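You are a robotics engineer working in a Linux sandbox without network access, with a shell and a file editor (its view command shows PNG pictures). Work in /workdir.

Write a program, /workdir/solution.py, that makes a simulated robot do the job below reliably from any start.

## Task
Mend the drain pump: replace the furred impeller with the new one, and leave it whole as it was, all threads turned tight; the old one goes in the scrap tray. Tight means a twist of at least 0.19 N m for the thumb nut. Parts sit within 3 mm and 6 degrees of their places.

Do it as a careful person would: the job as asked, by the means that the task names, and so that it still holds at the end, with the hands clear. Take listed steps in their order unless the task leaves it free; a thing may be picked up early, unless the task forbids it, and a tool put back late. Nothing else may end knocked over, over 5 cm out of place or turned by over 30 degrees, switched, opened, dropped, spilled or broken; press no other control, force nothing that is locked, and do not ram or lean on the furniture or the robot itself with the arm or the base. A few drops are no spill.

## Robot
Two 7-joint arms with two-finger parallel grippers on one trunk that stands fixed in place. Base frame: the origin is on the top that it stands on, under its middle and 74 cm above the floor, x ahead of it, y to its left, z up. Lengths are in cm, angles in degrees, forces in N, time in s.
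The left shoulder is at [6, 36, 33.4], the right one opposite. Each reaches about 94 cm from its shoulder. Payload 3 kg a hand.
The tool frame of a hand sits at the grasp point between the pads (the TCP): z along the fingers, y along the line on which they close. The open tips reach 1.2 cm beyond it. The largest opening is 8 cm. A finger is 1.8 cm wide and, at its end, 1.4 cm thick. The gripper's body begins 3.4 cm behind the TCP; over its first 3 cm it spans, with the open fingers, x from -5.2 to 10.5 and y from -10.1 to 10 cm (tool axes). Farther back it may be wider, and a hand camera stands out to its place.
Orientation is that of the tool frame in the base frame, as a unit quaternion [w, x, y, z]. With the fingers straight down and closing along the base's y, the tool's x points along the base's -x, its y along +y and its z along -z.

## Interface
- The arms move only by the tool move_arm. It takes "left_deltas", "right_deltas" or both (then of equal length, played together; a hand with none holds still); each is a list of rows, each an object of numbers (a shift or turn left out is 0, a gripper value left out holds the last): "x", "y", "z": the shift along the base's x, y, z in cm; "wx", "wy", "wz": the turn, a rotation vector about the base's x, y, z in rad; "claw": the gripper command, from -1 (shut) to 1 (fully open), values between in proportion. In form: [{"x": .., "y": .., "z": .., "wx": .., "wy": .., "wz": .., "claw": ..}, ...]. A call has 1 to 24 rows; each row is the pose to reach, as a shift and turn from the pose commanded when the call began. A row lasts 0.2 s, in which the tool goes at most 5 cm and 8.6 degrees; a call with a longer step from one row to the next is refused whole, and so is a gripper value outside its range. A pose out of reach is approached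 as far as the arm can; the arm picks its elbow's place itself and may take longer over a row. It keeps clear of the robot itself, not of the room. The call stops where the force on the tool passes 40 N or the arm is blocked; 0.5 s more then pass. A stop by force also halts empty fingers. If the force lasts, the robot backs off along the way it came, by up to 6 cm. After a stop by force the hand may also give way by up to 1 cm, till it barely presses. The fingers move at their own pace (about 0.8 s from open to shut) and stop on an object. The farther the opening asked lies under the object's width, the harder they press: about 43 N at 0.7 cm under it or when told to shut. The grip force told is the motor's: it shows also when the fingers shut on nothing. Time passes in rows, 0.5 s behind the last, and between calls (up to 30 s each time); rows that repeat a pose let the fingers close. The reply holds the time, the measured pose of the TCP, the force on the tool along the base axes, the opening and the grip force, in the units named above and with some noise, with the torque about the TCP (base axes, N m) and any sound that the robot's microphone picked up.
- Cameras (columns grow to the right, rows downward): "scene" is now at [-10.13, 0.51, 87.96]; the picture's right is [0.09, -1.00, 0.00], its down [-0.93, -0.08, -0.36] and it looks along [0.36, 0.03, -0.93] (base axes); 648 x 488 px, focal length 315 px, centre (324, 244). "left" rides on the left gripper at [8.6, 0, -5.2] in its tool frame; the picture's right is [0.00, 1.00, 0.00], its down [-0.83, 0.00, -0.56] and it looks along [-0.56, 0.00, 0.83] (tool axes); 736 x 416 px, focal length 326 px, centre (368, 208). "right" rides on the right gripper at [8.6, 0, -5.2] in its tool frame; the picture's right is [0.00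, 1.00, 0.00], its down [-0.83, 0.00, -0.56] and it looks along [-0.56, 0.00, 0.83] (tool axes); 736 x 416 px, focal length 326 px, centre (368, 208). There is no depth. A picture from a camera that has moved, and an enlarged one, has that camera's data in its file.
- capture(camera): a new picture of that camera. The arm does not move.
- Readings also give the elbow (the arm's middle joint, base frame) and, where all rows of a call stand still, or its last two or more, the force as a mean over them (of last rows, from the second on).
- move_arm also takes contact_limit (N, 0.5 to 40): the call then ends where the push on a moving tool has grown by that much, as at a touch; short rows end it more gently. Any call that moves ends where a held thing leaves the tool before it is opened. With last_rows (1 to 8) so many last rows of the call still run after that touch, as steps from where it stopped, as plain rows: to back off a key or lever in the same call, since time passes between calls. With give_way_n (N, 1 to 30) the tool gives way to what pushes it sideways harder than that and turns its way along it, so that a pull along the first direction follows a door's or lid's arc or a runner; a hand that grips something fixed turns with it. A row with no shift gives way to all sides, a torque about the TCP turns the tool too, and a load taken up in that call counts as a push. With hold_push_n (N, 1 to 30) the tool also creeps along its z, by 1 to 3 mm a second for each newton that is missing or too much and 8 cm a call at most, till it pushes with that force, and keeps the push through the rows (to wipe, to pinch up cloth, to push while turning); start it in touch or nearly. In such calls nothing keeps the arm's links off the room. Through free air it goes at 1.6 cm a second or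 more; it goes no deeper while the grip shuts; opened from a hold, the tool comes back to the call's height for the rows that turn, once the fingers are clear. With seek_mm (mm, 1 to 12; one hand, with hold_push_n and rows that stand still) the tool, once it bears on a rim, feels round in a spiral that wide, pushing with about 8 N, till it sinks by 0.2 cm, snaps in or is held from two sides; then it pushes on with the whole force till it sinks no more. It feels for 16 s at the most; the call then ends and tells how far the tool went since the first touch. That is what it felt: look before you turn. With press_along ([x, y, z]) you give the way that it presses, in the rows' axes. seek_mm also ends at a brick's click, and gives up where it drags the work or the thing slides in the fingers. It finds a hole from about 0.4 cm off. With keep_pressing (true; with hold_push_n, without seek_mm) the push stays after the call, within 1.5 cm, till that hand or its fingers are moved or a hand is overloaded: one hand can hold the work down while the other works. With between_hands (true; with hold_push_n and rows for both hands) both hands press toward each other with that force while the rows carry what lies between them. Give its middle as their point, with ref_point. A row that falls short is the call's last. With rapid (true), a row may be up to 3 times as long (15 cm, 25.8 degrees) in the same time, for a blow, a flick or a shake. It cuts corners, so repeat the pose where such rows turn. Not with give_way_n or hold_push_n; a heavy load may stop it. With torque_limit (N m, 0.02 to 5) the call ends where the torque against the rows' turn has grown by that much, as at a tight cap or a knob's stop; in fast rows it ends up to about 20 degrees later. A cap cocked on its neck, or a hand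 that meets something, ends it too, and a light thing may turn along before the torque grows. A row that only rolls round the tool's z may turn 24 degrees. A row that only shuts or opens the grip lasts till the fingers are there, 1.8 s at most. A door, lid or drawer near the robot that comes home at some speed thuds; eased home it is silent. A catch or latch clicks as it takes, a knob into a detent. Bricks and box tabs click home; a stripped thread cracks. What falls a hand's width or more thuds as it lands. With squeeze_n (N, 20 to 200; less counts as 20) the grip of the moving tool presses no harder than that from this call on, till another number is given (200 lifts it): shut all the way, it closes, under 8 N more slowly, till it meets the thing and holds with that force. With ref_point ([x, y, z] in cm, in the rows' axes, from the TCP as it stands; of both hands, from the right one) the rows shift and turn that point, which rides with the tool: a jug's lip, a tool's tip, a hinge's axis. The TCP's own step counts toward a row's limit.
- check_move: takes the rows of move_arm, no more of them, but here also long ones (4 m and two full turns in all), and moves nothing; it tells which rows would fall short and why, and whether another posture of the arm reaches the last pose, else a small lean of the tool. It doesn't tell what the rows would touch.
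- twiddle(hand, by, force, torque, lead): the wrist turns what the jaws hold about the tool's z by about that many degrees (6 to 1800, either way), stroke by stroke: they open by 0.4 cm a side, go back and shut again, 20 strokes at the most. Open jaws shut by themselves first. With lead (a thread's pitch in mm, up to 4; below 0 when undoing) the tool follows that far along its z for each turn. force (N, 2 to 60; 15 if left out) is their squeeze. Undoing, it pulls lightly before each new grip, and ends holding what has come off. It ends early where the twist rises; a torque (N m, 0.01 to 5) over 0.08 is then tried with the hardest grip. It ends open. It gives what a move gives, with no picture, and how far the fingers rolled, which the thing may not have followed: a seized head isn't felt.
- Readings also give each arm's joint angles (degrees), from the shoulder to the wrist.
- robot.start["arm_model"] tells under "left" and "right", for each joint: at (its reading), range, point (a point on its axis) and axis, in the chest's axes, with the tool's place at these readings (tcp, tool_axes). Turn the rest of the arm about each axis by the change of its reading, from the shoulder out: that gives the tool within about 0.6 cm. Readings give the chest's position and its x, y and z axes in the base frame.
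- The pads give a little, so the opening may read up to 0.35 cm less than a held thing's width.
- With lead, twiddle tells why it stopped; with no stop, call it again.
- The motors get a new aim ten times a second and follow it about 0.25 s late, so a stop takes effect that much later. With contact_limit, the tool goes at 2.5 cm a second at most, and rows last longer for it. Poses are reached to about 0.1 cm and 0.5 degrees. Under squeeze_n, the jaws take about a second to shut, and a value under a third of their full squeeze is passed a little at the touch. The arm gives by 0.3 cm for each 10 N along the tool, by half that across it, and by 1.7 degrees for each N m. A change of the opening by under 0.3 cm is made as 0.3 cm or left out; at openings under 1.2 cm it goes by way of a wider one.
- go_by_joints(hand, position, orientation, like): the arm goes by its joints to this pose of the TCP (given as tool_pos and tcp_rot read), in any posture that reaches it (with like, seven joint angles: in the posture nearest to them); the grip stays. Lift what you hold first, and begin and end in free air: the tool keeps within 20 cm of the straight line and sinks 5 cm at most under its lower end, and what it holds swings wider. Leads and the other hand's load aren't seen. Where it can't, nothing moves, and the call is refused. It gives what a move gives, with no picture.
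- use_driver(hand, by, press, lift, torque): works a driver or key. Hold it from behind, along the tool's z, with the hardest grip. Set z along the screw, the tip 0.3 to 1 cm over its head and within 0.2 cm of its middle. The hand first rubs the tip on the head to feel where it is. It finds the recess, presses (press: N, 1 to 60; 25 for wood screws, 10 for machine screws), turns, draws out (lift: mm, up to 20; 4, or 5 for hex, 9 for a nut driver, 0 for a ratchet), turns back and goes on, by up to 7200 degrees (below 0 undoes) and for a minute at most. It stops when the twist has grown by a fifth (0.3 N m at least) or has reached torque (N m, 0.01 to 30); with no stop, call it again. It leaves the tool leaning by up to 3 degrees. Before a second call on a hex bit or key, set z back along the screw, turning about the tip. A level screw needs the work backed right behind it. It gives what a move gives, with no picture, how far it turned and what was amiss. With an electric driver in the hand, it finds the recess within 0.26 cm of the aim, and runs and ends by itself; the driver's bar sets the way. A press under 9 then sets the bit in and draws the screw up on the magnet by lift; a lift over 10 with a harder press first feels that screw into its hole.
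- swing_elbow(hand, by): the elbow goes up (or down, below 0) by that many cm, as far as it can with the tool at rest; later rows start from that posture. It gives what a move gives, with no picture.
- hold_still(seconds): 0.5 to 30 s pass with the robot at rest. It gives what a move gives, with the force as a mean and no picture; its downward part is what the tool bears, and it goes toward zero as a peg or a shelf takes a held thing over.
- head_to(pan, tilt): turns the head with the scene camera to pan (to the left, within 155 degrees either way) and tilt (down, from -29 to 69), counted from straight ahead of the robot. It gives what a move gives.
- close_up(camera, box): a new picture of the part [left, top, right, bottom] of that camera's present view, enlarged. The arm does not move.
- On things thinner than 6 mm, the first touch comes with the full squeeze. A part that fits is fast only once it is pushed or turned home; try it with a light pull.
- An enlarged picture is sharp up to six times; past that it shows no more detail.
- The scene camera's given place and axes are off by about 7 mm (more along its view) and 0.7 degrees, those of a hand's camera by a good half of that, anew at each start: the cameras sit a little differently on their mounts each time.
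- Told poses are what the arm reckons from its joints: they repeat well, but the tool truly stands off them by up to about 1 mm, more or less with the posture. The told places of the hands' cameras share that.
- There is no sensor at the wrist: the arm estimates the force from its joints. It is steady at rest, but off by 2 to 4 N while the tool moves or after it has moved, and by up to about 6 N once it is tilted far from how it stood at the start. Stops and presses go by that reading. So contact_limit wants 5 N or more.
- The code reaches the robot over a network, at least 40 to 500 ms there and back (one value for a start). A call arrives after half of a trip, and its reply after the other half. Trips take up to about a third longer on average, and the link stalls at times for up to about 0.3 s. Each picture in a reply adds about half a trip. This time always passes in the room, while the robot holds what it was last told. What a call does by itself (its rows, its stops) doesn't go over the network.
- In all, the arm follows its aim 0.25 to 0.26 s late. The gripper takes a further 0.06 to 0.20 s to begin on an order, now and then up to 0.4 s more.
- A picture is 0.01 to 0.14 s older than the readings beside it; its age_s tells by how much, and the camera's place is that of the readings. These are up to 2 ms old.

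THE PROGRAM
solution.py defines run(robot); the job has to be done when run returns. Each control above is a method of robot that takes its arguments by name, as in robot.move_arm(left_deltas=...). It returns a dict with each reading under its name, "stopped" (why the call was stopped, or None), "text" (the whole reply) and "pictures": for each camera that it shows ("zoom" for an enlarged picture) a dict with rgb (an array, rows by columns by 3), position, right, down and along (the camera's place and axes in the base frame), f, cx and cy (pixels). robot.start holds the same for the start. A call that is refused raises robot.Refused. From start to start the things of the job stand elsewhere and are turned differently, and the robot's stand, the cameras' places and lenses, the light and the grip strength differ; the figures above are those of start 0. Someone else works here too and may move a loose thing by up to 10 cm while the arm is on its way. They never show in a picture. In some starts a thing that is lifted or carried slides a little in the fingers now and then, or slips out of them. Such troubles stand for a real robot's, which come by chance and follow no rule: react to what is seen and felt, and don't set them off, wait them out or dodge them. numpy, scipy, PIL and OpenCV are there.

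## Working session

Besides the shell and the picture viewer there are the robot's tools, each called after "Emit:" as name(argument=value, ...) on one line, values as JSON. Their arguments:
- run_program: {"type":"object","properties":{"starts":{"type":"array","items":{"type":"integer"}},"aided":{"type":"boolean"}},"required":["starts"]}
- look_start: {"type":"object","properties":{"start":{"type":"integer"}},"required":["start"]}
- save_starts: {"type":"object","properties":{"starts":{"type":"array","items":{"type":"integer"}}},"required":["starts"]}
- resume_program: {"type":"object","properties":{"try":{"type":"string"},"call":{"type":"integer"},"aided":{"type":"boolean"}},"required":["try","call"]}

Start 0 reads:
time: 0.0
left_tool_pos: [43.39, 30.32, 40.21]
left_tcp_rot: [0.0, -0.001, 1.0, 0.0]
left_contact_force: [-0.1, -0.1, -0.1]
left_ft_torque: [0.01, -0.01, 0.0]
left_width: 8.02
left_gripper_force: 0.0
left_joint angles: [3.0, -32.8, 4.7, 139.9, 2.7, 72.8, 6.3]
left_elbow: [-4.2, 35.81, 64.42]
right_tool_pos: [69.46, -36.05, 39.01]
right_tcp_rot: [0.001, 0.0, 1.0, 0.0]
right_contact_force: [0.0, 0.0, -0.1]
right_ft_torque: [0.01, 0.01, -0.01]
right_width: 8.02
right_gripper_force: 0.1
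right_joint angles: [-3.2, 13.6, 3.6, 92.2, -0.9, 74.2, 0.6]
right_elbow: [21.38, -36.31, 62.2]
chest position: [-0.0, -0.0, 33.42]
chest axes: [[1.0, 0.0, 0.0], [0.0, 1.0, 0.0], [0.0, 0.0, 1.0]]
head pan, tilt: [5.0, 68.7]
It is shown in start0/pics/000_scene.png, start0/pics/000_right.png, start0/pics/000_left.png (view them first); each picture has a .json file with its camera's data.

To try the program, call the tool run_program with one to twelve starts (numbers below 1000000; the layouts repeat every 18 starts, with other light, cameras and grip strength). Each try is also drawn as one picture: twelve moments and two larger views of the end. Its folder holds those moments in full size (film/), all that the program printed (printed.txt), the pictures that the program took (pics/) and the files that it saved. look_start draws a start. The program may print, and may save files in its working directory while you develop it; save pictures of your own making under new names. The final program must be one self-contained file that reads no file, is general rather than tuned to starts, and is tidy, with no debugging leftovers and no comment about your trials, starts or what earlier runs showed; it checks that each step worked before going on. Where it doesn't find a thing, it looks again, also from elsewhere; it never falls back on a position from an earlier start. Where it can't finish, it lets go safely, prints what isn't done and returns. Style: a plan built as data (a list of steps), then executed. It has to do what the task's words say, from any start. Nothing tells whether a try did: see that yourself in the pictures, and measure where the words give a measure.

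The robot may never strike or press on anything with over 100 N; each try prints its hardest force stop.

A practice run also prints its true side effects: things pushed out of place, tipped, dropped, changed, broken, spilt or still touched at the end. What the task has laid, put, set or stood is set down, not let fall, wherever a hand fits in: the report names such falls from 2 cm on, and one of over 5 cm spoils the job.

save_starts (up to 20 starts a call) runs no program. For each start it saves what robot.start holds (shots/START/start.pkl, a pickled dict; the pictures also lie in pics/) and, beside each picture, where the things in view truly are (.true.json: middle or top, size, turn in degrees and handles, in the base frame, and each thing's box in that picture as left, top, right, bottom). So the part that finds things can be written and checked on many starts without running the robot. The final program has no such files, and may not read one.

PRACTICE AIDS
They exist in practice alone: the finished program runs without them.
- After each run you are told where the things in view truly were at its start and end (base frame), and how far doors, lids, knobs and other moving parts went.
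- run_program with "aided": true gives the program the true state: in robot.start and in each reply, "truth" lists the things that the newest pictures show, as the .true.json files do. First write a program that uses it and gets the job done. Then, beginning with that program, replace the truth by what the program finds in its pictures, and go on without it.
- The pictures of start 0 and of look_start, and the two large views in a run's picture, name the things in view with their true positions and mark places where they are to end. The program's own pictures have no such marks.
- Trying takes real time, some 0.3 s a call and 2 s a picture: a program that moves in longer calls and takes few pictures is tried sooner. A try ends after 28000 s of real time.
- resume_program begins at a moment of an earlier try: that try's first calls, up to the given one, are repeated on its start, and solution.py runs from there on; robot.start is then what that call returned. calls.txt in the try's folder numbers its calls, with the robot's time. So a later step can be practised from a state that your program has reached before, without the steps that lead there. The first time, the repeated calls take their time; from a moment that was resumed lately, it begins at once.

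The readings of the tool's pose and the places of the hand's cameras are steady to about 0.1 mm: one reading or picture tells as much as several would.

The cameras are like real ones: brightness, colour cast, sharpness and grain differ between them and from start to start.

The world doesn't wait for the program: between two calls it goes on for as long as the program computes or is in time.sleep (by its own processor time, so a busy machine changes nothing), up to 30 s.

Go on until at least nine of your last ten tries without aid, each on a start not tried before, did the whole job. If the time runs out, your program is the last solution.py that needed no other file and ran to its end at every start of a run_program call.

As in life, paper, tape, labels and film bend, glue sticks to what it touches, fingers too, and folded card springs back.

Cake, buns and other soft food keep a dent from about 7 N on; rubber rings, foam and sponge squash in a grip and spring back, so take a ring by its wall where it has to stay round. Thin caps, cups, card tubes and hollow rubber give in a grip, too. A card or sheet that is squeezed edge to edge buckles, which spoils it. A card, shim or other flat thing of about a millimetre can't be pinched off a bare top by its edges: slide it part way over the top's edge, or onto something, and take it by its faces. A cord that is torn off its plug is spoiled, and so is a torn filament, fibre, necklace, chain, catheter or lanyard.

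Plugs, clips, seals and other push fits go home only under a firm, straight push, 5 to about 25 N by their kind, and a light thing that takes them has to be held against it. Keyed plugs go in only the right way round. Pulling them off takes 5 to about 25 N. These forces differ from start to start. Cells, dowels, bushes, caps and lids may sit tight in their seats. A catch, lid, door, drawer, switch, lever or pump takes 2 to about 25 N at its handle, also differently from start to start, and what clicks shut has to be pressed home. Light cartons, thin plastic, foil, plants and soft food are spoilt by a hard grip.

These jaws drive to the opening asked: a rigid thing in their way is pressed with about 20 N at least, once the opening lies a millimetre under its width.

```bash
cd /workdir; ls -laR . | head -50; cat start0/pics/*.json; nproc; free -g; python3 -V
```

```text
.:
total 16
drwxr-xr-x  4 agent agent 4096 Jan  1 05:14 .
drwxr-xr-x 22 root  root  4096 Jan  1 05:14 ..
drwxr-xr-x  2 agent agent 4096 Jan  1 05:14 pics
drwxr-xr-x  3 agent agent 4096 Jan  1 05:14 start0

./pics:
total 8
drwxr-xr-x 2 agent agent 4096 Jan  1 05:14 .
drwxr-xr-x 4 agent agent 4096 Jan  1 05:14 ..

./start0:
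total 12
drwxr-xr-x 3 agent agent 4096 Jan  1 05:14 .
drwxr-xr-x 4 agent agent 4096 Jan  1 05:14 ..
drwxr-xr-x 2 agent agent 4096 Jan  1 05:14 pics

./start0/pics:
total 1192
drwxr-xr-x 2 agent agent   4096 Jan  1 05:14 .
drwxr-xr-x 3 agent agent   4096 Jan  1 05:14 ..
-rw-r--r-- 1 agent agent    190 Jan  1  1970 000_left.json
-rw-r--r-- 1 agent agent 336897 Jan  1  1970 000_left.png
-rw-r--r-- 1 agent agent    194 Jan  1  1970 000_right.json
-rw-r--r-- 1 agent agent 399894 Jan  1  1970 000_right.png
-rw-r--r-- 1 agent agent    195 Jan  1  1970 000_scene.json
-rw-r--r-- 1 agent agent 457033 Jan  1  1970 000_scene.png
{"position": [34.83, 30.3, 45.4], "right": [-0.0028, 1.0, 0.0007], "down": [0.8274, 0.0019, 0.5615], "along": [0.5615, 0.0021, -0.8274], "f": 326.2, "cx": 368.0, "cy": 208.0, "age_s": 0.072}{"position": [60.78, -36.02, 44.19], "right": [-0.0004, 1.0, -0.0001], "down": [0.8263, 0.0004, 0.5632], "along": [0.5632, 0.0001, -0.8263], "f": 326.2, "cx": 368.0, "cy": 208.0, "age_s": 0.083}{"position": [-10.13, 0.51, 87.96], "right": [0.0872, -0.9962, 0.0], "down": [-0.9283, -0.0812, -0.3629], "along": [0.3615, 0.0316, -0.9318], "f": 314.7, "cx": 324.0, "cy": 244.0, "age_s": 0.098}2
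               total        used        free      shared  buff/cache   available
Mem:               3           0           3           0           0           3
Swap:              0           0           0
Python 3.13.15
```

View /workdir/start0/pics/000_scene.png

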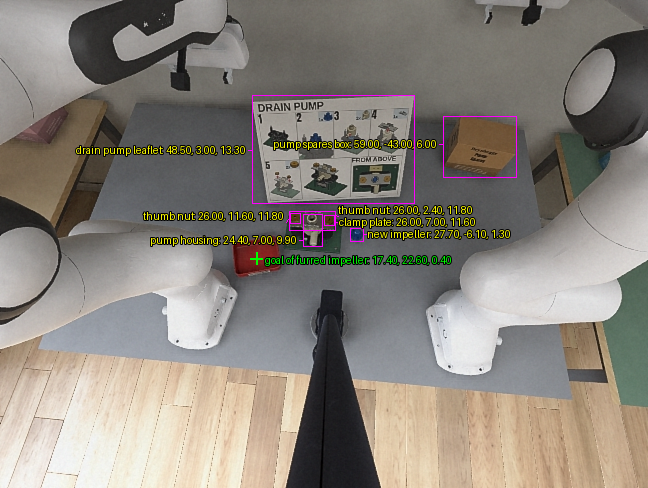

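View /workdir/start0/pics/000_right.png

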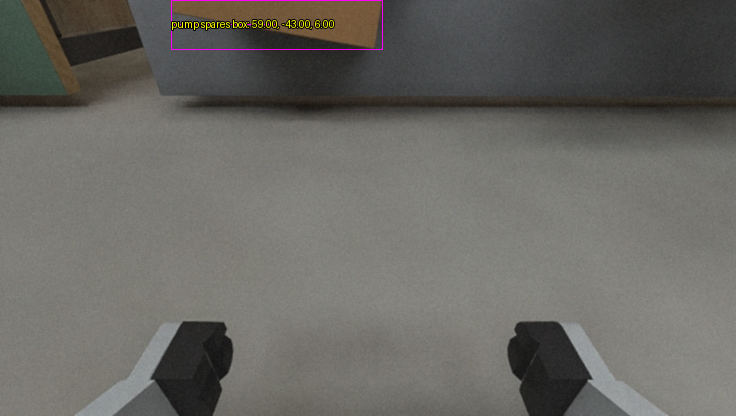

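View /workdir/start0/pics/000_left.png

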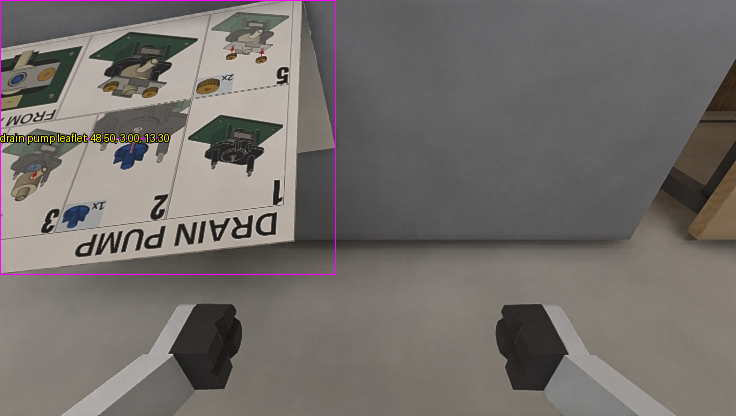

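Emit:
save_starts(starts=[0,1,2,3,4,5,6,7,8,9,10,11,12,13,14,15,16,17])

```text
shots/0: start.pkl, pics/000_scene.true.json, pics/000_right.true.json, pics/000_left.true.json
shots/1: start.pkl, pics/000_scene.true.json, pics/000_right.true.json, pics/000_left.true.json
shots/2: start.pkl, pics/000_scene.true.json, pics/000_right.true.json, pics/000_left.true.json
shots/3: start.pkl, pics/000_scene.true.json, pics/000_right.true.json, pics/000_left.true.json
shots/4: start.pkl, pics/000_scene.true.json, pics/000_right.true.json, pics/000_left.true.json
shots/5: start.pkl, pics/000_scene.true.json, pics/000_right.true.json, pics/000_left.true.json
shots/6: start.pkl, pics/000_scene.true.json, pics/000_right.true.json, pics/000_left.true.json
shots/7: start.pkl, pics/000_scene.true.json, pics/000_right.true.json, pics/000_left.true.json
shots/8: start.pkl, pics/000_scene.true.json, pics/000_right.true.json, pics/000_left.true.json
shots/9: start.pkl, pics/000_scene.true.json, pics/000_right.true.json, pics/000_left.true.json
shots/10: start.pkl, pics/000_scene.true.json, pics/000_right.true.json, pics/000_left.true.json
shots/11: start.pkl, pics/000_scene.true.json, pics/000_right.true.json, pics/000_left.true.json
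shots/12: start.pkl, pics/000_scene.true.json, pics/000_right.true.json, pics/000_left.true.json
shots/13: start.pkl, pics/000_scene.true.json, pics/000_right.true.json, pics/000_left.true.json
shots/14: start.pkl, pics/000_scene.true.json, pics/000_right.true.json, pics/000_left.true.json
shots/15: start.pkl, pics/000_scene.true.json, pics/000_right.true.json, pics/000_left.true.json
shots/16: start.pkl, pics/000_scene.true.json, pics/000_right.true.json, pics/000_left.true.json
shots/17: start.pkl, pics/000_scene.true.json, pics/000_right.true.json, pics/000_left.true.json
```

Emit:
look_start(start=1)

```text
time: 0.0
left_tool_pos: [54.44, 43.79, 38.7]
left_tcp_rot: [0.001, 0.001, 1.0, 0.0]
left_contact_force: [0.0, 0.0, 0.0]
left_ft_torque: [0.01, 0.0, 0.0]
left_width: 7.99
left_gripper_force: 0.1
left_joint angles: [-9.2, -12.0, 0.0, 123.8, 0.0, 68.1, -9.2]
left_elbow: [7.49, 36.19, 65.99]
right_tool_pos: [53.23, -10.43, 39.76]
right_tcp_rot: [0.0, 0.0, 1.0, 0.0]
right_contact_force: [0.0, 0.1, -0.2]
right_ft_torque: [-0.02, 0.0, 0.0]
right_width: 7.99
right_gripper_force: 0.1
right_joint angles: [23.7, -4.2, 4.6, 113.7, 0.4, 70.4, 28.2]
right_elbow: [11.11, -32.99, 65.5]
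chest position: [-0.01, -0.01, 33.4]
chest axes: [[1.0, 0.0, 0.0], [0.0, 1.0, 0.0], [0.0, 0.0, 1.0]]
pictures: runs/002_start1/pics/000_scene.png, runs/002_start1/pics/000_right.png, runs/002_start1/pics/000_left.png
```

```bash
cd /workdir; cat shots/0/pics/000_scene.true.json; echo; python3 -c "
import pickle
s=pickle.load(open('shots/0/start.pkl','rb'))
for k,v in s.items():
    if k=='pictures':
        for c,p in v.items(): print(c,{a:(b if a!='rgb' else b.shape) for a,b in p.items()})
    else: print(k,repr(v))
"
python3 -c "
import json
for i in range(18):
    d=json.load(open(f'shots/{i}/pics/000_scene.true.json'))
    print(i)
    for t in d if isinstance(d,list) else d['things']:
        print('   ',t)
"
```

```text
{"time_s": 0.0, "things": [{"name": "new impeller", "centre": [27.7, -6.1, 1.3], "size": [3.9, 3.9, 2.5], "yaw": -73.0, "tilt": 0, "foot_top_z": [0.0, 2.5], "box": [350, 228, 363, 241]}, {"name": "pump housing", "centre": [24.4, 7.0, 9.9], "size": [5.6, 8.8, 5.8], "yaw": -90.0, "tilt": 0, "foot_top_z": [7.0, 12.8], "box": [303, 214, 322, 246]}, {"name": "clamp plate", "centre": [26.0, 7.0, 11.6], "size": [12.0, 4.4, 1.7], "yaw": -90.0, "tilt": 0, "foot_top_z": [10.7, 12.4], "box": [289, 211, 335, 230]}, {"name": "thumb nut", "centre": [26.0, 11.6, 11.8], "size": [2.4, 2.4, 1.4], "yaw": -90.0, "tilt": 0, "foot_top_z": [11.1, 12.5], "box": [290, 213, 300, 223]}, {"name": "thumb nut", "centre": [26.0, 2.4, 11.8], "size": [2.4, 2.4, 1.4], "yaw": -90.0, "tilt": 0, "foot_top_z": [11.1, 12.5], "box": [324, 215, 334, 225]}, {"name": "scrap tray", "top": [17.4, 22.6, 0.4], "size": [11.2, 8.2], "yaw": -74.0}, {"name": "pump spares box", "centre": [59.0, -43.0, 6.0], "size": [17.0, 11.0, 12.0], "yaw": -99.0, "tilt": 0, "foot_top_z": [0.0, 12.0], "box": [443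, 116, 516, 177]}, {"name": "drain pump leaflet", "centre": [48.5, 3.0, 13.3], "size": [42.0, 19.3, 26.5], "yaw": -82.0, "tilt": 0, "foot_top_z": [0.0, 26.5], "box": [252, 95, 414, 203]}]}
stopped None
text 'time: 0.0\nleft_tool_pos: [43.39, 30.32, 40.21]\nleft_tcp_rot: [0.0, -0.001, 1.0, 0.0]\nleft_contact_force: [-0.1, -0.1, -0.1]\nleft_ft_torque: [0.01, -0.01, 0.0]\nleft_width: 8.02\nleft_gripper_force: 0.0\nleft_joint angles: [3.0, -32.8, 4.7, 139.9, 2.7, 72.8, 6.3]\nleft_elbow: [-4.2, 35.81, 64.42]\nright_tool_pos: [69.46, -36.05, 39.01]\nright_tcp_rot: [0.001, 0.0, 1.0, 0.0]\nright_contact_force: [0.0, 0.0, -0.1]\nright_ft_torque: [0.01, 0.01, -0.01]\nright_width: 8.02\nright_gripper_force: 0.1\nright_joint angles: [-3.2, 13.6, 3.6, 92.2, -0.9, 74.2, 0.6]\nright_elbow: [21.38, -36.31, 62.2]\nchest position: [-0.0, -0.0, 33.42]\nchest axes: [[1.0, 0.0, 0.0], [0.0, 1.0, 0.0], [0.0, 0.0, 1.0]]\nhead pan, tilt: [5.0, 68.7]'
time 0.0
left_tool_pos [43.39, 30.32, 40.21]
left_tcp_rot [0.0, -0.001, 1.0, 0.0]
left_contact_force [-0.1, -0.1, -0.1]
left_ft_torque [0.01, -0.01, 0.0]
left_width 8.02
left_gripper_force 0.0
left_joint angles [3.0, -32.8, 4.7, 139.9, 2.7, 72.8, 6.3]
left_elbow [-4.2, 35.81, 64.42]
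right_tool_pos [69.46, -36.05, 39.01]
right_tcp_rot [0.001, 0.0, 1.0, 0.0]
right_contact_force [0.0, 0.0, -0.1]
right_ft_torque [0.01, 0.01, -0.01]
right_width 8.02
right_gripper_force 0.1
right_joint angles [-3.2, 13.6, 3.6, 92.2, -0.9, 74.2, 0.6]
right_elbow [21.38, -36.31, 62.2]
chest position [-0.0, -0.0, 33.42]
chest axes [[1.0, 0.0, 0.0], [0.0, 1.0, 0.0], [0.0, 0.0, 1.0]]
head pan, tilt [5.0, 68.7]
scene {'position': array([-10.13,   0.51,  87.96]), 'right': array([ 0.0872, -0.9962,  0.    ]), 'down': array([-0.9283, -0.0812, -0.3629]), 'along': array([ 0.3615,  0.0316, -0.9318]), 'f': 314.7, 'cx': 324.0, 'cy': 244.0, 'age_s': 0.098, 'rgb': (488, 648, 3)}
right {'position': array([ 60.78, -36.02,  44.19]), 'right': array([-4.e-04,  1.e+00, -1.e-04]), 'down': array([8.263e-01, 4.000e-04, 5.632e-01]), 'along': array([ 5.632e-01,  1.000e-04, -8.263e-01]), 'f': 326.2, 'cx': 368.0, 'cy': 208.0, 'age_s': 0.083, 'rgb': (416, 736, 3)}
left {'position': array([34.83, 30.3 , 45.4 ]), 'right': array([-2.8e-03,  1.0e+00,  7.0e-04]), 'down': array([0.8274, 0.0019, 0.5615]), 'along': array([ 0.5615,  0.0021, -0.8274]), 'f': 326.2, 'cx': 368.0, 'cy': 208.0, 'age_s': 0.072, 'rgb': (416, 736, 3)}
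arm_model {'left': {'at': [2.99, -32.76, 4.75, 139.94, 2.67, 72.78, 6.28], 'range': [[-164.0, 164.0], [-99.0, 99.0], [-164.0, 164.0], [6.0, 174.0], [-164.0, 164.0], [-33.0, 179.0], [-209.0, 119.0]], 'point': [[6.0, 36.0, 0.0], [6.0, 36.0, 0.0], [-11.08, 36.89, 26.58], [-4.21, 35.85, 31.03], [34.64, 31.25, 27.51], [34.64, 31.25, 27.51], [43.38, 30.3, 16.8]], 'axis': [[0.0, 0.0, -1.0], [0.0522, 0.9986, 0.0], [0.5404, -0.0282, -0.8409], [0.1215, 0.9916, 0.0448], [-0.9494, 0.1029, 0.2966], [0.1079, 0.9942, 0.0003], [0.0005, -0.0004, 1.0]], 'slides': [False, False, False, False, False, False, False], 'tcp': [43.38, 30.31, 6.8], 'tool_axes': [[-1.0, -0.0016, 0.0005], [-0.0016, 1.0, 0.0004], [-0.0005, 0.0004, -1.0]]}, 'right': {'at': [-3.19, 13.6, 3.58, 92.19, -0.91, 74.16, 0.58], 'range': [[-164.0, 164.0], [-99.0, 99.0], [-164.0, 164.0], [6.0, 174.0], [-164.0, 164.0], [-33.0, 179.0], [-209.0, 119.0]], 'point': [[6.0, -36.0, 0.0], [6.0, -36.0, 0.0], [13.42, -36.41, 30.72], [21.44, -36.35, 28.78], [60.63, -36.12, 26.29], [60.63, -36.12, 26.29], [69.45, -36.04, 15.6]], 'axis': [[0.0, 0.0, 1.0], [0.0557, 0.9984, 0.0], [0.2347, -0.0131, 0.972], [-0.0049, 0.9999, 0.0147], [0.9624, 0.0087, -0.2717], [-0.0093, 1.0, -0.0007], [0.0014, -0.0006, -1.0]], 'slides': [False, False, False, False, False, False, False], 'tcp': [69.46, -36.05, 5.6], 'tool_axes': [[-1.0, 0.0008, -0.0014], [0.0008, 1.0, -0.0006], [0.0014, -0.0006, -1.0]]}}
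0
    {'name': 'new impeller', 'centre': [27.7, -6.1, 1.3], 'size': [3.9, 3.9, 2.5], 'yaw': -73.0, 'tilt': 0, 'foot_top_z': [0.0, 2.5], 'box': [350, 228, 363, 241]}
    {'name': 'pump housing', 'centre': [24.4, 7.0, 9.9], 'size': [5.6, 8.8, 5.8], 'yaw': -90.0, 'tilt': 0, 'foot_top_z': [7.0, 12.8], 'box': [303, 214, 322, 246]}
    {'name': 'clamp plate', 'centre': [26.0, 7.0, 11.6], 'size': [12.0, 4.4, 1.7], 'yaw': -90.0, 'tilt': 0, 'foot_top_z': [10.7, 12.4], 'box': [289, 211, 335, 230]}
    {'name': 'thumb nut', 'centre': [26.0, 11.6, 11.8], 'size': [2.4, 2.4, 1.4], 'yaw': -90.0, 'tilt': 0, 'foot_top_z': [11.1, 12.5], 'box': [290, 213, 300, 223]}
    {'name': 'thumb nut', 'centre': [26.0, 2.4, 11.8], 'size': [2.4, 2.4, 1.4], 'yaw': -90.0, 'tilt': 0, 'foot_top_z': [11.1, 12.5], 'box': [324, 215, 334, 225]}
    {'name': 'scrap tray', 'top': [17.4, 22.6, 0.4], 'size': [11.2, 8.2], 'yaw': -74.0}
    {'name': 'pump spares box', 'centre': [59.0, -43.0, 6.0], 'size': [17.0, 11.0, 12.0], 'yaw': -99.0, 'tilt': 0, 'foot_top_z': [0.0, 12.0], 'box': [443, 116, 516, 177]}
    {'name': 'drain pump leaflet', 'centre': [48.5, 3.0, 13.3], 'size': [42.0, 19.3, 26.5], 'yaw': -82.0, 'tilt': 0, 'foot_top_z': [0.0, 26.5], 'box': [252, 95, 414, 203]}
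1
    {'name': 'new impeller', 'centre': [19.0, 18.6, 1.3], 'size': [3.9, 3.9, 2.5], 'yaw': -126.0, 'tilt': 0, 'foot_top_z': [0.0, 2.5], 'box': [244, 372, 269, 396]}
    {'name': 'pump housing', 'centre': [24.4, 2.0, 9.9], 'size': [5.6, 8.8, 5.8], 'yaw': -90.0, 'tilt': 0, 'foot_top_z': [7.0, 12.8], 'box': [338, 345, 385, 404]}
    {'name': 'clamp plate', 'centre': [26.0, 2.0, 11.6], 'size': [12.0, 4.4, 1.7], 'yaw': -90.0, 'tilt': 0, 'foot_top_z': [10.7, 12.4], 'box': [326, 338, 411, 391]}
    {'name': 'thumb nut', 'centre': [26.0, 6.6, 11.8], 'size': [2.4, 2.4, 1.4], 'yaw': -90.0, 'tilt': 0, 'foot_top_z': [11.1, 12.5], 'box': [334, 332, 352, 349]}
    {'name': 'thumb nut', 'centre': [26.0, -2.6, 11.8], 'size': [2.4, 2.4, 1.4], 'yaw': -90.0, 'tilt': 0, 'foot_top_z': [11.1, 12.5], 'box': [384, 361, 404, 380]}
    {'name': 'scrap tray', 'top': [36.2, 20.7, 0.4], 'size': [11.2, 8.2], 'yaw': -129.0}
    {'name': 'drain pump leaflet', 'centre': [58.0, 2.8, 13.3], 'size': [42.0, 19.3, 26.5], 'yaw': -97.0, 'tilt': 0, 'foot_top_z': [0.0, 26.5], 'box': [358, 142, 630, 396]}
2
    {'name': 'new impeller', 'centre': [23.9, -19.5, 1.3], 'size': [3.9, 3.9, 2.5], 'yaw': 52.0, 'tilt': 0, 'foot_top_z': [0.0, 2.5], 'box': [232, 298, 255, 320]}
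    {'name': 'pump housing', 'centre': [37.0, -23.8, 9.9], 'size': [5.6, 8.8, 5.8], 'yaw': -45.0, 'tilt': 0, 'foot_top_z': [7.0, 12.8], 'box': [276, 281, 323, 328]}
    {'name': 'clamp plate', 'centre': [38.2, -22.6, 11.6], 'size': [12.0, 4.4, 1.7], 'yaw': -45.0, 'tilt': 0, 'foot_top_z': [10.7, 12.4], 'box': [286, 268, 344, 326]}
    {'name': 'thumb nut', 'centre': [34.9, -19.4, 11.8], 'size': [2.4, 2.4, 1.4], 'yaw': -45.0, 'tilt': 0, 'foot_top_z': [11.1, 12.5], 'box': [294, 264, 311, 280]}
    {'name': 'thumb nut', 'centre': [41.4, -25.9, 11.8], 'size': [2.4, 2.4, 1.4], 'yaw': -45.0, 'tilt': 0, 'foot_top_z': [11.1, 12.5], 'box': [317, 301, 335, 318]}
    {'name': 'drain pump leaflet', 'centre': [67.6, -7.8, 13.3], 'size': [42.0, 19.3, 26.5], 'yaw': -35.0, 'tilt': 0, 'foot_top_z': [0.0, 26.5], 'box': [388, 134, 648, 456]}
3
    {'name': 'new impeller', 'centre': [12.0, 16.5, 1.3], 'size': [3.9, 3.9, 2.5], 'yaw': -49.0, 'tilt': 0, 'foot_top_z': [0.0, 2.5], 'box': [215, 399, 241, 426]}
    {'name': 'pump housing', 'centre': [24.4, 7.0, 9.9], 'size': [5.6, 8.8, 5.8], 'yaw': -90.0, 'tilt': 0, 'foot_top_z': [7.0, 12.8], 'box': [306, 349, 348, 406]}
    {'name': 'clamp plate', 'centre': [26.0, 7.0, 11.6], 'size': [12.0, 4.4, 1.7], 'yaw': -90.0, 'tilt': 0, 'foot_top_z': [10.7, 12.4], 'box': [299, 328, 379, 402]}
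    {'name': 'thumb nut', 'centre': [26.0, 11.6, 11.8], 'size': [2.4, 2.4, 1.4], 'yaw': -90.0, 'tilt': 0, 'foot_top_z': [11.1, 12.5], 'box': [308, 329, 326, 348]}
    {'name': 'thumb nut', 'centre': [26.0, 2.4, 11.8], 'size': [2.4, 2.4, 1.4], 'yaw': -90.0, 'tilt': 0, 'foot_top_z': [11.1, 12.5], 'box': [352, 371, 371, 391]}
    {'name': 'scrap tray', 'top': [28.7, 30.9, 0.4], 'size': [11.2, 8.2], 'yaw': 162.0}
    {'name': 'drain pump leaflet', 'centre': [48.8, 17.2, 13.3], 'size': [42.0, 19.3, 26.5], 'yaw': -90.0, 'tilt': 0, 'foot_top_z': [0.0, 26.5], 'box': [278, 96, 549, 394]}
    {'name': 'scrap tray', 'centre': [28.7, 30.9, 1.5], 'size': [13.0, 10.0, 3.0], 'yaw': 162.0, 'tilt': 0, 'foot_top_z': [0.0, 3.0], 'box': [213, 258, 300, 329]}
4
    {'name': 'new impeller', 'centre': [19.5, 17.2, 1.3], 'size': [3.9, 3.9, 2.5], 'yaw': -96.0, 'tilt': 0, 'foot_top_z': [0.0, 2.5], 'box': [224, 240, 248, 262]}
    {'name': 'pump housing', 'centre': [29.4, 2.0, 9.9], 'size': [5.6, 8.8, 5.8], 'yaw': -90.0, 'tilt': 0, 'foot_top_z': [7.0, 12.8], 'box': [276, 246, 337, 294]}
    {'name': 'clamp plate', 'centre': [31.0, 2.0, 11.6], 'size': [12.0, 4.4, 1.7], 'yaw': -90.0, 'tilt': 0, 'foot_top_z': [10.7, 12.4], 'box': [296, 231, 340, 294]}
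    {'name': 'thumb nut', 'centre': [31.0, 6.6, 11.8], 'size': [2.4, 2.4, 1.4], 'yaw': -90.0, 'tilt': 0, 'foot_top_z': [11.1, 12.5], 'box': [302, 226, 320, 242]}
    {'name': 'thumb nut', 'centre': [31.0, -2.6, 11.8], 'size': [2.4, 2.4, 1.4], 'yaw': -90.0, 'tilt': 0, 'foot_top_z': [11.1, 12.5], 'box': [313, 269, 332, 287]}
    {'name': 'scrap tray', 'top': [43.7, 22.5, 0.4], 'size': [11.2, 8.2], 'yaw': -6.0}
    {'name': 'drain pump leaflet', 'centre': [54.7, -8.5, 13.3], 'size': [42.0, 19.3, 26.5], 'yaw': -73.0, 'tilt': 0, 'foot_top_z': [0.0, 26.5], 'box': [361, 110, 648, 488]}
    {'name': 'scrap tray', 'centre': [43.7, 22.5, 1.5], 'size': [13.0, 10.0, 3.0], 'yaw': -6.0, 'tilt': 0, 'foot_top_z': [0.0, 3.0], 'box': [330, 184, 404, 235]}
    {'name': 'pump spares box', 'centre': [64.0, -48.0, 6.0], 'size': [17.0, 11.0, 12.0], 'yaw': -99.0, 'tilt': 0, 'foot_top_z': [0.0, 12.0]}
5
    {'name': 'new impeller', 'centre': [4.7, -9.8, 1.3], 'size': [3.9, 3.9, 2.5], 'yaw': -49.0, 'tilt': 0, 'foot_top_z': [0.0, 2.5], 'box': [353, 227, 362, 240]}
    {'name': 'pump housing', 'centre': [11.6, -1.7, 9.9], 'size': [5.6, 8.8, 5.8], 'yaw': -135.0, 'tilt': 0, 'foot_top_z': [7.0, 12.8], 'box': [324, 224, 371, 260]}
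    {'name': 'clamp plate', 'centre': [12.7, -2.8, 11.6], 'size': [12.0, 4.4, 1.7], 'yaw': -135.0, 'tilt': 0, 'foot_top_z': [10.7, 12.4], 'box': [320, 212, 357, 260]}
    {'name': 'thumb nut', 'centre': [16.0, 0.4, 11.8], 'size': [2.4, 2.4, 1.4], 'yaw': -135.0, 'tilt': 0, 'foot_top_z': [11.1, 12.5], 'box': [326, 241, 340, 255]}
    {'name': 'thumb nut', 'centre': [9.5, -6.1, 11.8], 'size': [2.4, 2.4, 1.4], 'yaw': -135.0, 'tilt': 0, 'foot_top_z': [11.1, 12.5], 'box': [338, 209, 351, 222]}
    {'name': 'scrap tray', 'top': [31.9, 11.3, 0.4], 'size': [11.2, 8.2], 'yaw': 77.0}
    {'name': 'drain pump leaflet', 'centre': [39.5, -18.1, 13.3], 'size': [42.0, 19.3, 26.5], 'yaw': -150.0, 'tilt': 0, 'foot_top_z': [0.0, 26.5], 'box': [54, 118, 282, 370]}
    {'name': 'scrap tray', 'centre': [31.9, 11.3, 1.5], 'size': [13.0, 10.0, 3.0], 'yaw': 77.0, 'tilt': 0, 'foot_top_z': [0.0, 3.0], 'box': [254, 321, 325, 398]}
6
    {'name': 'new impeller', 'centre': [19.6, 28.1, 1.3], 'size': [3.9, 3.9, 2.5], 'yaw': -154.0, 'tilt': 0, 'foot_top_z': [0.0, 2.5], 'box': [184, 250, 203, 267]}
    {'name': 'pump housing', 'centre': [19.4, -3.0, 9.9], 'size': [5.6, 8.8, 5.8], 'yaw': -90.0, 'tilt': 0, 'foot_top_z': [7.0, 12.8], 'box': [189, 300, 244, 343]}
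    {'name': 'clamp plate', 'centre': [21.0, -3.0, 11.6], 'size': [12.0, 4.4, 1.7], 'yaw': -90.0, 'tilt': 0, 'foot_top_z': [10.7, 12.4], 'box': [205, 288, 247, 342]}
    {'name': 'thumb nut', 'centre': [21.0, 1.6, 11.8], 'size': [2.4, 2.4, 1.4], 'yaw': -90.0, 'tilt': 0, 'foot_top_z': [11.1, 12.5], 'box': [211, 284, 227, 298]}
    {'name': 'thumb nut', 'centre': [21.0, -7.6, 11.8], 'size': [2.4, 2.4, 1.4], 'yaw': -90.0, 'tilt': 0, 'foot_top_z': [11.1, 12.5], 'box': [222, 319, 239, 335]}
    {'name': 'scrap tray', 'top': [34.7, 18.6, 0.4], 'size': [11.2, 8.2], 'yaw': 46.0}
    {'name': 'drain pump leaflet', 'centre': [51.2, -16.0, 13.3], 'size': [42.0, 19.3, 26.5], 'yaw': -79.0, 'tilt': 0, 'foot_top_z': [0.0, 26.5], 'box': [311, 175, 585, 488]}
7
    {'name': 'new impeller', 'centre': [34.5, 4.3, 1.3], 'size': [3.9, 3.9, 2.5], 'yaw': -129.0, 'tilt': 0, 'foot_top_z': [0.0, 2.5], 'box': [446, 405, 478, 435]}
    {'name': 'pump housing', 'centre': [29.4, 17.0, 9.9], 'size': [5.6, 8.8, 5.8], 'yaw': -90.0, 'tilt': 0, 'foot_top_z': [7.0, 12.8], 'box': [344, 295, 399, 353]}
    {'name': 'clamp plate', 'centre': [31.0, 17.0, 11.6], 'size': [12.0, 4.4, 1.7], 'yaw': -90.0, 'tilt': 0, 'foot_top_z': [10.7, 12.4], 'box': [343, 287, 426, 345]}
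    {'name': 'thumb nut', 'centre': [31.0, 21.6, 11.8], 'size': [2.4, 2.4, 1.4], 'yaw': -90.0, 'tilt': 0, 'foot_top_z': [11.1, 12.5], 'box': [353, 280, 373, 297]}
    {'name': 'thumb nut', 'centre': [31.0, 12.4, 11.8], 'size': [2.4, 2.4, 1.4], 'yaw': -90.0, 'tilt': 0, 'foot_top_z': [11.1, 12.5], 'box': [396, 315, 417, 334]}
    {'name': 'scrap tray', 'top': [26.6, 34.2, 0.4], 'size': [11.2, 8.2], 'yaw': -91.0}
    {'name': 'drain pump leaflet', 'centre': [50.0, 10.1, 13.3], 'size': [42.0, 19.3, 26.5], 'yaw': -95.0, 'tilt': 0, 'foot_top_z': [0.0, 26.5], 'box': [380, 126, 648, 486]}
    {'name': 'scrap tray', 'centre': [26.6, 34.2, 1.5], 'size': [13.0, 10.0, 3.0], 'yaw': -91.0, 'tilt': 0, 'foot_top_z': [0.0, 3.0], 'box': [243, 277, 337, 352]}
8
    {'name': 'new impeller', 'centre': [19.2, 16.9, 1.3], 'size': [3.9, 3.9, 2.5], 'yaw': -76.0, 'tilt': 0, 'foot_top_z': [0.0, 2.5], 'box': [248, 386, 275, 412]}
    {'name': 'pump housing', 'centre': [29.4, 7.0, 9.9], 'size': [5.6, 8.8, 5.8], 'yaw': -90.0, 'tilt': 0, 'foot_top_z': [7.0, 12.8], 'box': [335, 329, 379, 387]}
    {'name': 'clamp plate', 'centre': [31.0, 7.0, 11.6], 'size': [12.0, 4.4, 1.7], 'yaw': -90.0, 'tilt': 0, 'foot_top_z': [10.7, 12.4], 'box': [324, 319, 406, 376]}
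    {'name': 'thumb nut', 'centre': [31.0, 11.6, 11.8], 'size': [2.4, 2.4, 1.4], 'yaw': -90.0, 'tilt': 0, 'foot_top_z': [11.1, 12.5], 'box': [332, 314, 350, 331]}
    {'name': 'thumb nut', 'centre': [31.0, 2.4, 11.8], 'size': [2.4, 2.4, 1.4], 'yaw': -90.0, 'tilt': 0, 'foot_top_z': [11.1, 12.5], 'box': [380, 347, 399, 366]}
    {'name': 'scrap tray', 'top': [49.6, 35.2, 0.4], 'size': [11.2, 8.2], 'yaw': -122.0}
    {'name': 'drain pump leaflet', 'centre': [54.0, -2.1, 13.3], 'size': [42.0, 19.3, 26.5], 'yaw': -88.0, 'tilt': 0, 'foot_top_z': [0.0, 26.5], 'box': [361, 147, 622, 445]}
    {'name': 'scrap tray', 'centre': [49.6, 35.2, 1.5], 'size': [13.0, 10.0, 3.0], 'yaw': -122.0, 'tilt': 0, 'foot_top_z': [0.0, 3.0], 'box': [285, 219, 350, 278]}
9
    {'name': 'new impeller', 'centre': [35.3, 18.1, 1.3], 'size': [3.9, 3.9, 2.5], 'yaw': -10.0, 'tilt': 0, 'foot_top_z': [0.0, 2.5], 'box': [316, 279, 334, 302]}
    {'name': 'pump housing', 'centre': [29.4, 7.0, 9.9], 'size': [5.6, 8.8, 5.8], 'yaw': -90.0, 'tilt': 0, 'foot_top_z': [7.0, 12.8], 'box': [256, 287, 328, 342]}
    {'name': 'clamp plate', 'centre': [31.0, 7.0, 11.6], 'size': [12.0, 4.4, 1.7], 'yaw': -90.0, 'tilt': 0, 'foot_top_z': [10.7, 12.4], 'box': [278, 267, 334, 347]}
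    {'name': 'thumb nut', 'centre': [31.0, 11.6, 11.8], 'size': [2.4, 2.4, 1.4], 'yaw': -90.0, 'tilt': 0, 'foot_top_z': [11.1, 12.5], 'box': [287, 262, 307, 282]}
    {'name': 'thumb nut', 'centre': [31.0, 2.4, 11.8], 'size': [2.4, 2.4, 1.4], 'yaw': -90.0, 'tilt': 0, 'foot_top_z': [11.1, 12.5], 'box': [302, 317, 324, 339]}
    {'name': 'scrap tray', 'top': [17.2, 13.9, 0.4], 'size': [11.2, 8.2], 'yaw': 113.0}
    {'name': 'drain pump leaflet', 'centre': [56.9, 19.4, 13.3], 'size': [42.0, 19.3, 26.5], 'yaw': -78.0, 'tilt': 0, 'foot_top_z': [0.0, 26.5], 'box': [340, 80, 643, 392]}
10
    {'name': 'new impeller', 'centre': [34.4, -5.1, 1.3], 'size': [3.9, 3.9, 2.5], 'yaw': 150.0, 'tilt': 0, 'foot_top_z': [0.0, 2.5], 'box': [445, 334, 466, 354]}
    {'name': 'pump housing', 'centre': [29.4, 7.0, 9.9], 'size': [5.6, 8.8, 5.8], 'yaw': -90.0, 'tilt': 0, 'foot_top_z': [7.0, 12.8], 'box': [378, 271, 412, 314]}
    {'name': 'clamp plate', 'centre': [31.0, 7.0, 11.6], 'size': [12.0, 4.4, 1.7], 'yaw': -90.0, 'tilt': 0, 'foot_top_z': [10.7, 12.4], 'box': [370, 263, 433, 306]}
    {'name': 'thumb nut', 'centre': [31.0, 11.6, 11.8], 'size': [2.4, 2.4, 1.4], 'yaw': -90.0, 'tilt': 0, 'foot_top_z': [11.1, 12.5], 'box': [377, 259, 390, 272]}
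    {'name': 'thumb nut', 'centre': [31.0, 2.4, 11.8], 'size': [2.4, 2.4, 1.4], 'yaw': -90.0, 'tilt': 0, 'foot_top_z': [11.1, 12.5], 'box': [413, 285, 427, 299]}
    {'name': 'scrap tray', 'top': [14.8, 16.1, 0.4], 'size': [11.2, 8.2], 'yaw': 18.0}
    {'name': 'drain pump leaflet', 'centre': [57.5, 9.4, 13.3], 'size': [42.0, 19.3, 26.5], 'yaw': -106.0, 'tilt': 0, 'foot_top_z': [0.0, 26.5], 'box': [384, 94, 559, 331]}
    {'name': 'pump spares box', 'centre': [64.0, -43.0, 6.0], 'size': [17.0, 11.0, 12.0], 'yaw': -99.0, 'tilt': 0, 'foot_top_z': [0.0, 12.0]}
11
    {'name': 'new impeller', 'centre': [22.9, 22.8, 1.3], 'size': [3.9, 3.9, 2.5], 'yaw': -39.0, 'tilt': 0, 'foot_top_z': [0.0, 2.5], 'box': [209, 386, 237, 413]}
    {'name': 'pump housing', 'centre': [29.4, 7.0, 9.9], 'size': [5.6, 8.8, 5.8], 'yaw': -90.0, 'tilt': 0, 'foot_top_z': [7.0, 12.8], 'box': [317, 350, 367, 417]}
    {'name': 'clamp plate', 'centre': [31.0, 7.0, 11.6], 'size': [12.0, 4.4, 1.7], 'yaw': -90.0, 'tilt': 0, 'foot_top_z': [10.7, 12.4], 'box': [302, 341, 397, 402]}
    {'name': 'thumb nut', 'centre': [31.0, 11.6, 11.8], 'size': [2.4, 2.4, 1.4], 'yaw': -90.0, 'tilt': 0, 'foot_top_z': [11.1, 12.5], 'box': [311, 336, 331, 355]}
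    {'name': 'thumb nut', 'centre': [31.0, 2.4, 11.8], 'size': [2.4, 2.4, 1.4], 'yaw': -90.0, 'tilt': 0, 'foot_top_z': [11.1, 12.5], 'box': [367, 369, 389, 389]}
    {'name': 'scrap tray', 'top': [42.6, 19.6, 0.4], 'size': [11.2, 8.2], 'yaw': 45.0}
    {'name': 'drain pump leaflet', 'centre': [66.2, 12.4, 13.3], 'size': [42.0, 19.3, 26.5], 'yaw': -92.0, 'tilt': 0, 'foot_top_z': [0.0, 26.5], 'box': [322, 102, 619, 375]}
    {'name': 'scrap tray', 'centre': [42.6, 19.6, 1.5], 'size': [13.0, 10.0, 3.0], 'yaw': 45.0, 'tilt': 0, 'foot_top_z': [0.0, 3.0], 'box': [296, 297, 367, 368]}
12
    {'name': 'new impeller', 'centre': [34.0, 4.4, 1.3], 'size': [3.9, 3.9, 2.5], 'yaw': -56.0, 'tilt': 0, 'foot_top_z': [0.0, 2.5], 'box': [396, 352, 420, 377]}
    {'name': 'pump housing', 'centre': [24.4, 2.0, 9.9], 'size': [5.6, 8.8, 5.8], 'yaw': -90.0, 'tilt': 0, 'foot_top_z': [7.0, 12.8], 'box': [343, 356, 391, 412]}
    {'name': 'clamp plate', 'centre': [26.0, 2.0, 11.6], 'size': [12.0, 4.4, 1.7], 'yaw': -90.0, 'tilt': 0, 'foot_top_z': [10.7, 12.4], 'box': [342, 331, 421, 414]}
    {'name': 'thumb nut', 'centre': [26.0, 6.6, 11.8], 'size': [2.4, 2.4, 1.4], 'yaw': -90.0, 'tilt': 0, 'foot_top_z': [11.1, 12.5], 'box': [351, 333, 370, 352]}
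    {'name': 'thumb nut', 'centre': [26.0, -2.6, 11.8], 'size': [2.4, 2.4, 1.4], 'yaw': -90.0, 'tilt': 0, 'foot_top_z': [11.1, 12.5], 'box': [392, 382, 412, 403]}
    {'name': 'scrap tray', 'top': [18.8, 16.7, 0.4], 'size': [11.2, 8.2], 'yaw': -120.0}
    {'name': 'drain pump leaflet', 'centre': [55.3, 8.4, 13.3], 'size': [42.0, 19.3, 26.5], 'yaw': -87.0, 'tilt': 0, 'foot_top_z': [0.0, 26.5], 'box': [367, 83, 648, 389]}
13
    {'name': 'new impeller', 'centre': [34.2, 0.8, 1.3], 'size': [3.9, 3.9, 2.5], 'yaw': 38.0, 'tilt': 0, 'foot_top_z': [0.0, 2.5], 'box': [369, 381, 387, 408]}
    {'name': 'pump housing', 'centre': [24.4, 2.0, 9.9], 'size': [5.6, 8.8, 5.8], 'yaw': -90.0, 'tilt': 0, 'foot_top_z': [7.0, 12.8], 'box': [299, 346, 352, 414]}
    {'name': 'clamp plate', 'centre': [26.0, 2.0, 11.6], 'size': [12.0, 4.4, 1.7], 'yaw': -90.0, 'tilt': 0, 'foot_top_z': [10.7, 12.4], 'box': [282, 340, 380, 396]}
    {'name': 'thumb nut', 'centre': [26.0, 6.6, 11.8], 'size': [2.4, 2.4, 1.4], 'yaw': -90.0, 'tilt': 0, 'foot_top_z': [11.1, 12.5], 'box': [292, 334, 312, 352]}
    {'name': 'thumb nut', 'centre': [26.0, -2.6, 11.8], 'size': [2.4, 2.4, 1.4], 'yaw': -90.0, 'tilt': 0, 'foot_top_z': [11.1, 12.5], 'box': [349, 363, 371, 384]}
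    {'name': 'scrap tray', 'top': [27.4, 19.7, 0.4], 'size': [11.2, 8.2], 'yaw': 53.0}
    {'name': 'drain pump leaflet', 'centre': [57.3, 7.9, 13.3], 'size': [42.0, 19.3, 26.5], 'yaw': -97.0, 'tilt': 0, 'foot_top_z': [0.0, 26.5], 'box': [291, 116, 579, 389]}
    {'name': 'pump spares box', 'centre': [59.0, -48.0, 6.0], 'size': [17.0, 11.0, 12.0], 'yaw': -99.0, 'tilt': 0, 'foot_top_z': [0.0, 12.0]}
14
    {'name': 'new impeller', 'centre': [19.5, 26.2, 1.3], 'size': [3.9, 3.9, 2.5], 'yaw': 94.0, 'tilt': 0, 'foot_top_z': [0.0, 2.5], 'box': [279, 263, 301, 284]}
    {'name': 'pump housing', 'centre': [29.4, 7.0, 9.9], 'size': [5.6, 8.8, 5.8], 'yaw': -90.0, 'tilt': 0, 'foot_top_z': [7.0, 12.8], 'box': [387, 190, 415, 245]}
    {'name': 'clamp plate', 'centre': [31.0, 7.0, 11.6], 'size': [12.0, 4.4, 1.7], 'yaw': -90.0, 'tilt': 0, 'foot_top_z': [10.7, 12.4], 'box': [368, 190, 440, 221]}
    {'name': 'thumb nut', 'centre': [31.0, 11.6, 11.8], 'size': [2.4, 2.4, 1.4], 'yaw': -90.0, 'tilt': 0, 'foot_top_z': [11.1, 12.5], 'box': [370, 195, 386, 211]}
    {'name': 'thumb nut', 'centre': [31.0, 2.4, 11.8], 'size': [2.4, 2.4, 1.4], 'yaw': -90.0, 'tilt': 0, 'foot_top_z': [11.1, 12.5], 'box': [425, 198, 441, 214]}
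    {'name': 'furred impeller', 'centre': [31.0, 7.0, 9.0], 'size': [3.9, 3.9, 2.5], 'yaw': -90.0, 'tilt': 0, 'foot_top_z': [7.7, 10.2], 'box': [400, 201, 410, 209]}
    {'name': 'scrap tray', 'top': [25.9, 40.2, 0.4], 'size': [11.2, 8.2], 'yaw': -99.0}
    {'name': 'drain pump leaflet', 'centre': [61.7, 13.6, 13.3], 'size': [42.0, 19.3, 26.5], 'yaw': -81.0, 'tilt': 0, 'foot_top_z': [0.0, 26.5], 'box': [249, 0, 492, 120]}
    {'name': 'scrap tray', 'centre': [25.9, 40.2, 1.5], 'size': [13.0, 10.0, 3.0], 'yaw': -99.0, 'tilt': 0, 'foot_top_z': [0.0, 3.0], 'box': [175, 200, 256, 267]}
15
    {'name': 'pump housing', 'centre': [24.4, 2.0, 9.9], 'size': [5.6, 8.8, 5.8], 'yaw': -90.0, 'tilt': 0, 'foot_top_z': [7.0, 12.8], 'box': [309, 299, 359, 340]}
    {'name': 'clamp plate', 'centre': [26.0, 2.0, 11.6], 'size': [12.0, 4.4, 1.7], 'yaw': -90.0, 'tilt': 0, 'foot_top_z': [10.7, 12.4], 'box': [321, 291, 365, 334]}
    {'name': 'thumb nut', 'centre': [26.0, 6.6, 11.8], 'size': [2.4, 2.4, 1.4], 'yaw': -90.0, 'tilt': 0, 'foot_top_z': [11.1, 12.5], 'box': [328, 287, 342, 299]}
    {'name': 'thumb nut', 'centre': [26.0, -2.6, 11.8], 'size': [2.4, 2.4, 1.4], 'yaw': -90.0, 'tilt': 0, 'foot_top_z': [11.1, 12.5], 'box': [343, 315, 358, 328]}
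    {'name': 'scrap tray', 'top': [36.6, 21.2, 0.4], 'size': [11.2, 8.2], 'yaw': -95.0}
    {'name': 'drain pump leaflet', 'centre': [56.8, 11.1, 13.3], 'size': [42.0, 19.3, 26.5], 'yaw': -84.0, 'tilt': 0, 'foot_top_z': [0.0, 26.5], 'box': [385, 149, 590, 383]}
    {'name': 'scrap tray', 'centre': [36.6, 21.2, 1.5], 'size': [13.0, 10.0, 3.0], 'yaw': -95.0, 'tilt': 0, 'foot_top_z': [0.0, 3.0], 'box': [335, 267, 394, 314]}
16
    {'name': 'new impeller', 'centre': [28.7, 23.1, 1.3], 'size': [3.9, 3.9, 2.5], 'yaw': -160.0, 'tilt': 0, 'foot_top_z': [0.0, 2.5], 'box': [203, 239, 222, 257]}
    {'name': 'pump housing', 'centre': [29.4, 7.0, 9.9], 'size': [5.6, 8.8, 5.8], 'yaw': -90.0, 'tilt': 0, 'foot_top_z': [7.0, 12.8], 'box': [269, 197, 295, 238]}
    {'name': 'clamp plate', 'centre': [31.0, 7.0, 11.6], 'size': [12.0, 4.4, 1.7], 'yaw': -90.0, 'tilt': 0, 'foot_top_z': [10.7, 12.4], 'box': [248, 189, 311, 223]}
    {'name': 'thumb nut', 'centre': [31.0, 11.6, 11.8], 'size': [2.4, 2.4, 1.4], 'yaw': -90.0, 'tilt': 0, 'foot_top_z': [11.1, 12.5], 'box': [249, 202, 263, 216]}
    {'name': 'thumb nut', 'centre': [31.0, 2.4, 11.8], 'size': [2.4, 2.4, 1.4], 'yaw': -90.0, 'tilt': 0, 'foot_top_z': [11.1, 12.5], 'box': [295, 192, 308, 206]}
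    {'name': 'furred impeller', 'centre': [31.0, 7.0, 9.0], 'size': [3.9, 3.9, 2.5], 'yaw': -90.0, 'tilt': 0, 'foot_top_z': [7.7, 10.2], 'box': [275, 202, 283, 207]}
    {'name': 'scrap tray', 'top': [15.9, 15.1, 0.4], 'size': [11.2, 8.2], 'yaw': 127.0}
    {'name': 'drain pump leaflet', 'centre': [58.2, -5.0, 13.3], 'size': [42.0, 19.3, 26.5], 'yaw': -73.0, 'tilt': 0, 'foot_top_z': [0.0, 26.5], 'box': [190, 13, 409, 177]}
17
    {'name': 'new impeller', 'centre': [43.0, 19.3, 1.3], 'size': [3.9, 3.9, 2.5], 'yaw': 76.0, 'tilt': 0, 'foot_top_z': [0.0, 2.5], 'box': [275, 220, 294, 239]}
    {'name': 'pump housing', 'centre': [29.4, 2.0, 9.9], 'size': [5.6, 8.8, 5.8], 'yaw': -90.0, 'tilt': 0, 'foot_top_z': [7.0, 12.8], 'box': [307, 290, 336, 340]}
    {'name': 'clamp plate', 'centre': [31.0, 2.0, 11.6], 'size': [12.0, 4.4, 1.7], 'yaw': -90.0, 'tilt': 0, 'foot_top_z': [10.7, 12.4], 'box': [290, 278, 358, 331]}
    {'name': 'thumb nut', 'centre': [31.0, 6.6, 11.8], 'size': [2.4, 2.4, 1.4], 'yaw': -90.0, 'tilt': 0, 'foot_top_z': [11.1, 12.5], 'box': [296, 283, 310, 298]}
    {'name': 'thumb nut', 'centre': [31.0, -2.6, 11.8], 'size': [2.4, 2.4, 1.4], 'yaw': -90.0, 'tilt': 0, 'foot_top_z': [11.1, 12.5], 'box': [339, 309, 353, 323]}
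    {'name': 'furred impeller', 'centre': [31.0, 2.0, 9.0], 'size': [3.9, 3.9, 2.5], 'yaw': -90.0, 'tilt': 0, 'foot_top_z': [7.7, 10.2], 'box': [319, 300, 329, 307]}
    {'name': 'scrap tray', 'top': [36.4, 34.0, 0.4], 'size': [11.2, 8.2], 'yaw': -122.0}
    {'name': 'drain pump leaflet', 'centre': [61.3, -7.6, 13.3], 'size': [42.0, 19.3, 26.5], 'yaw': -87.0, 'tilt': 0, 'foot_top_z': [0.0, 26.5], 'box': [328, 90, 595, 304]}
    {'name': 'scrap tray', 'centre': [36.4, 34.0, 1.5], 'size': [13.0, 10.0, 3.0], 'yaw': -122.0, 'tilt': 0, 'foot_top_z': [0.0, 3.0], 'box': [178, 184, 243, 253]}
```

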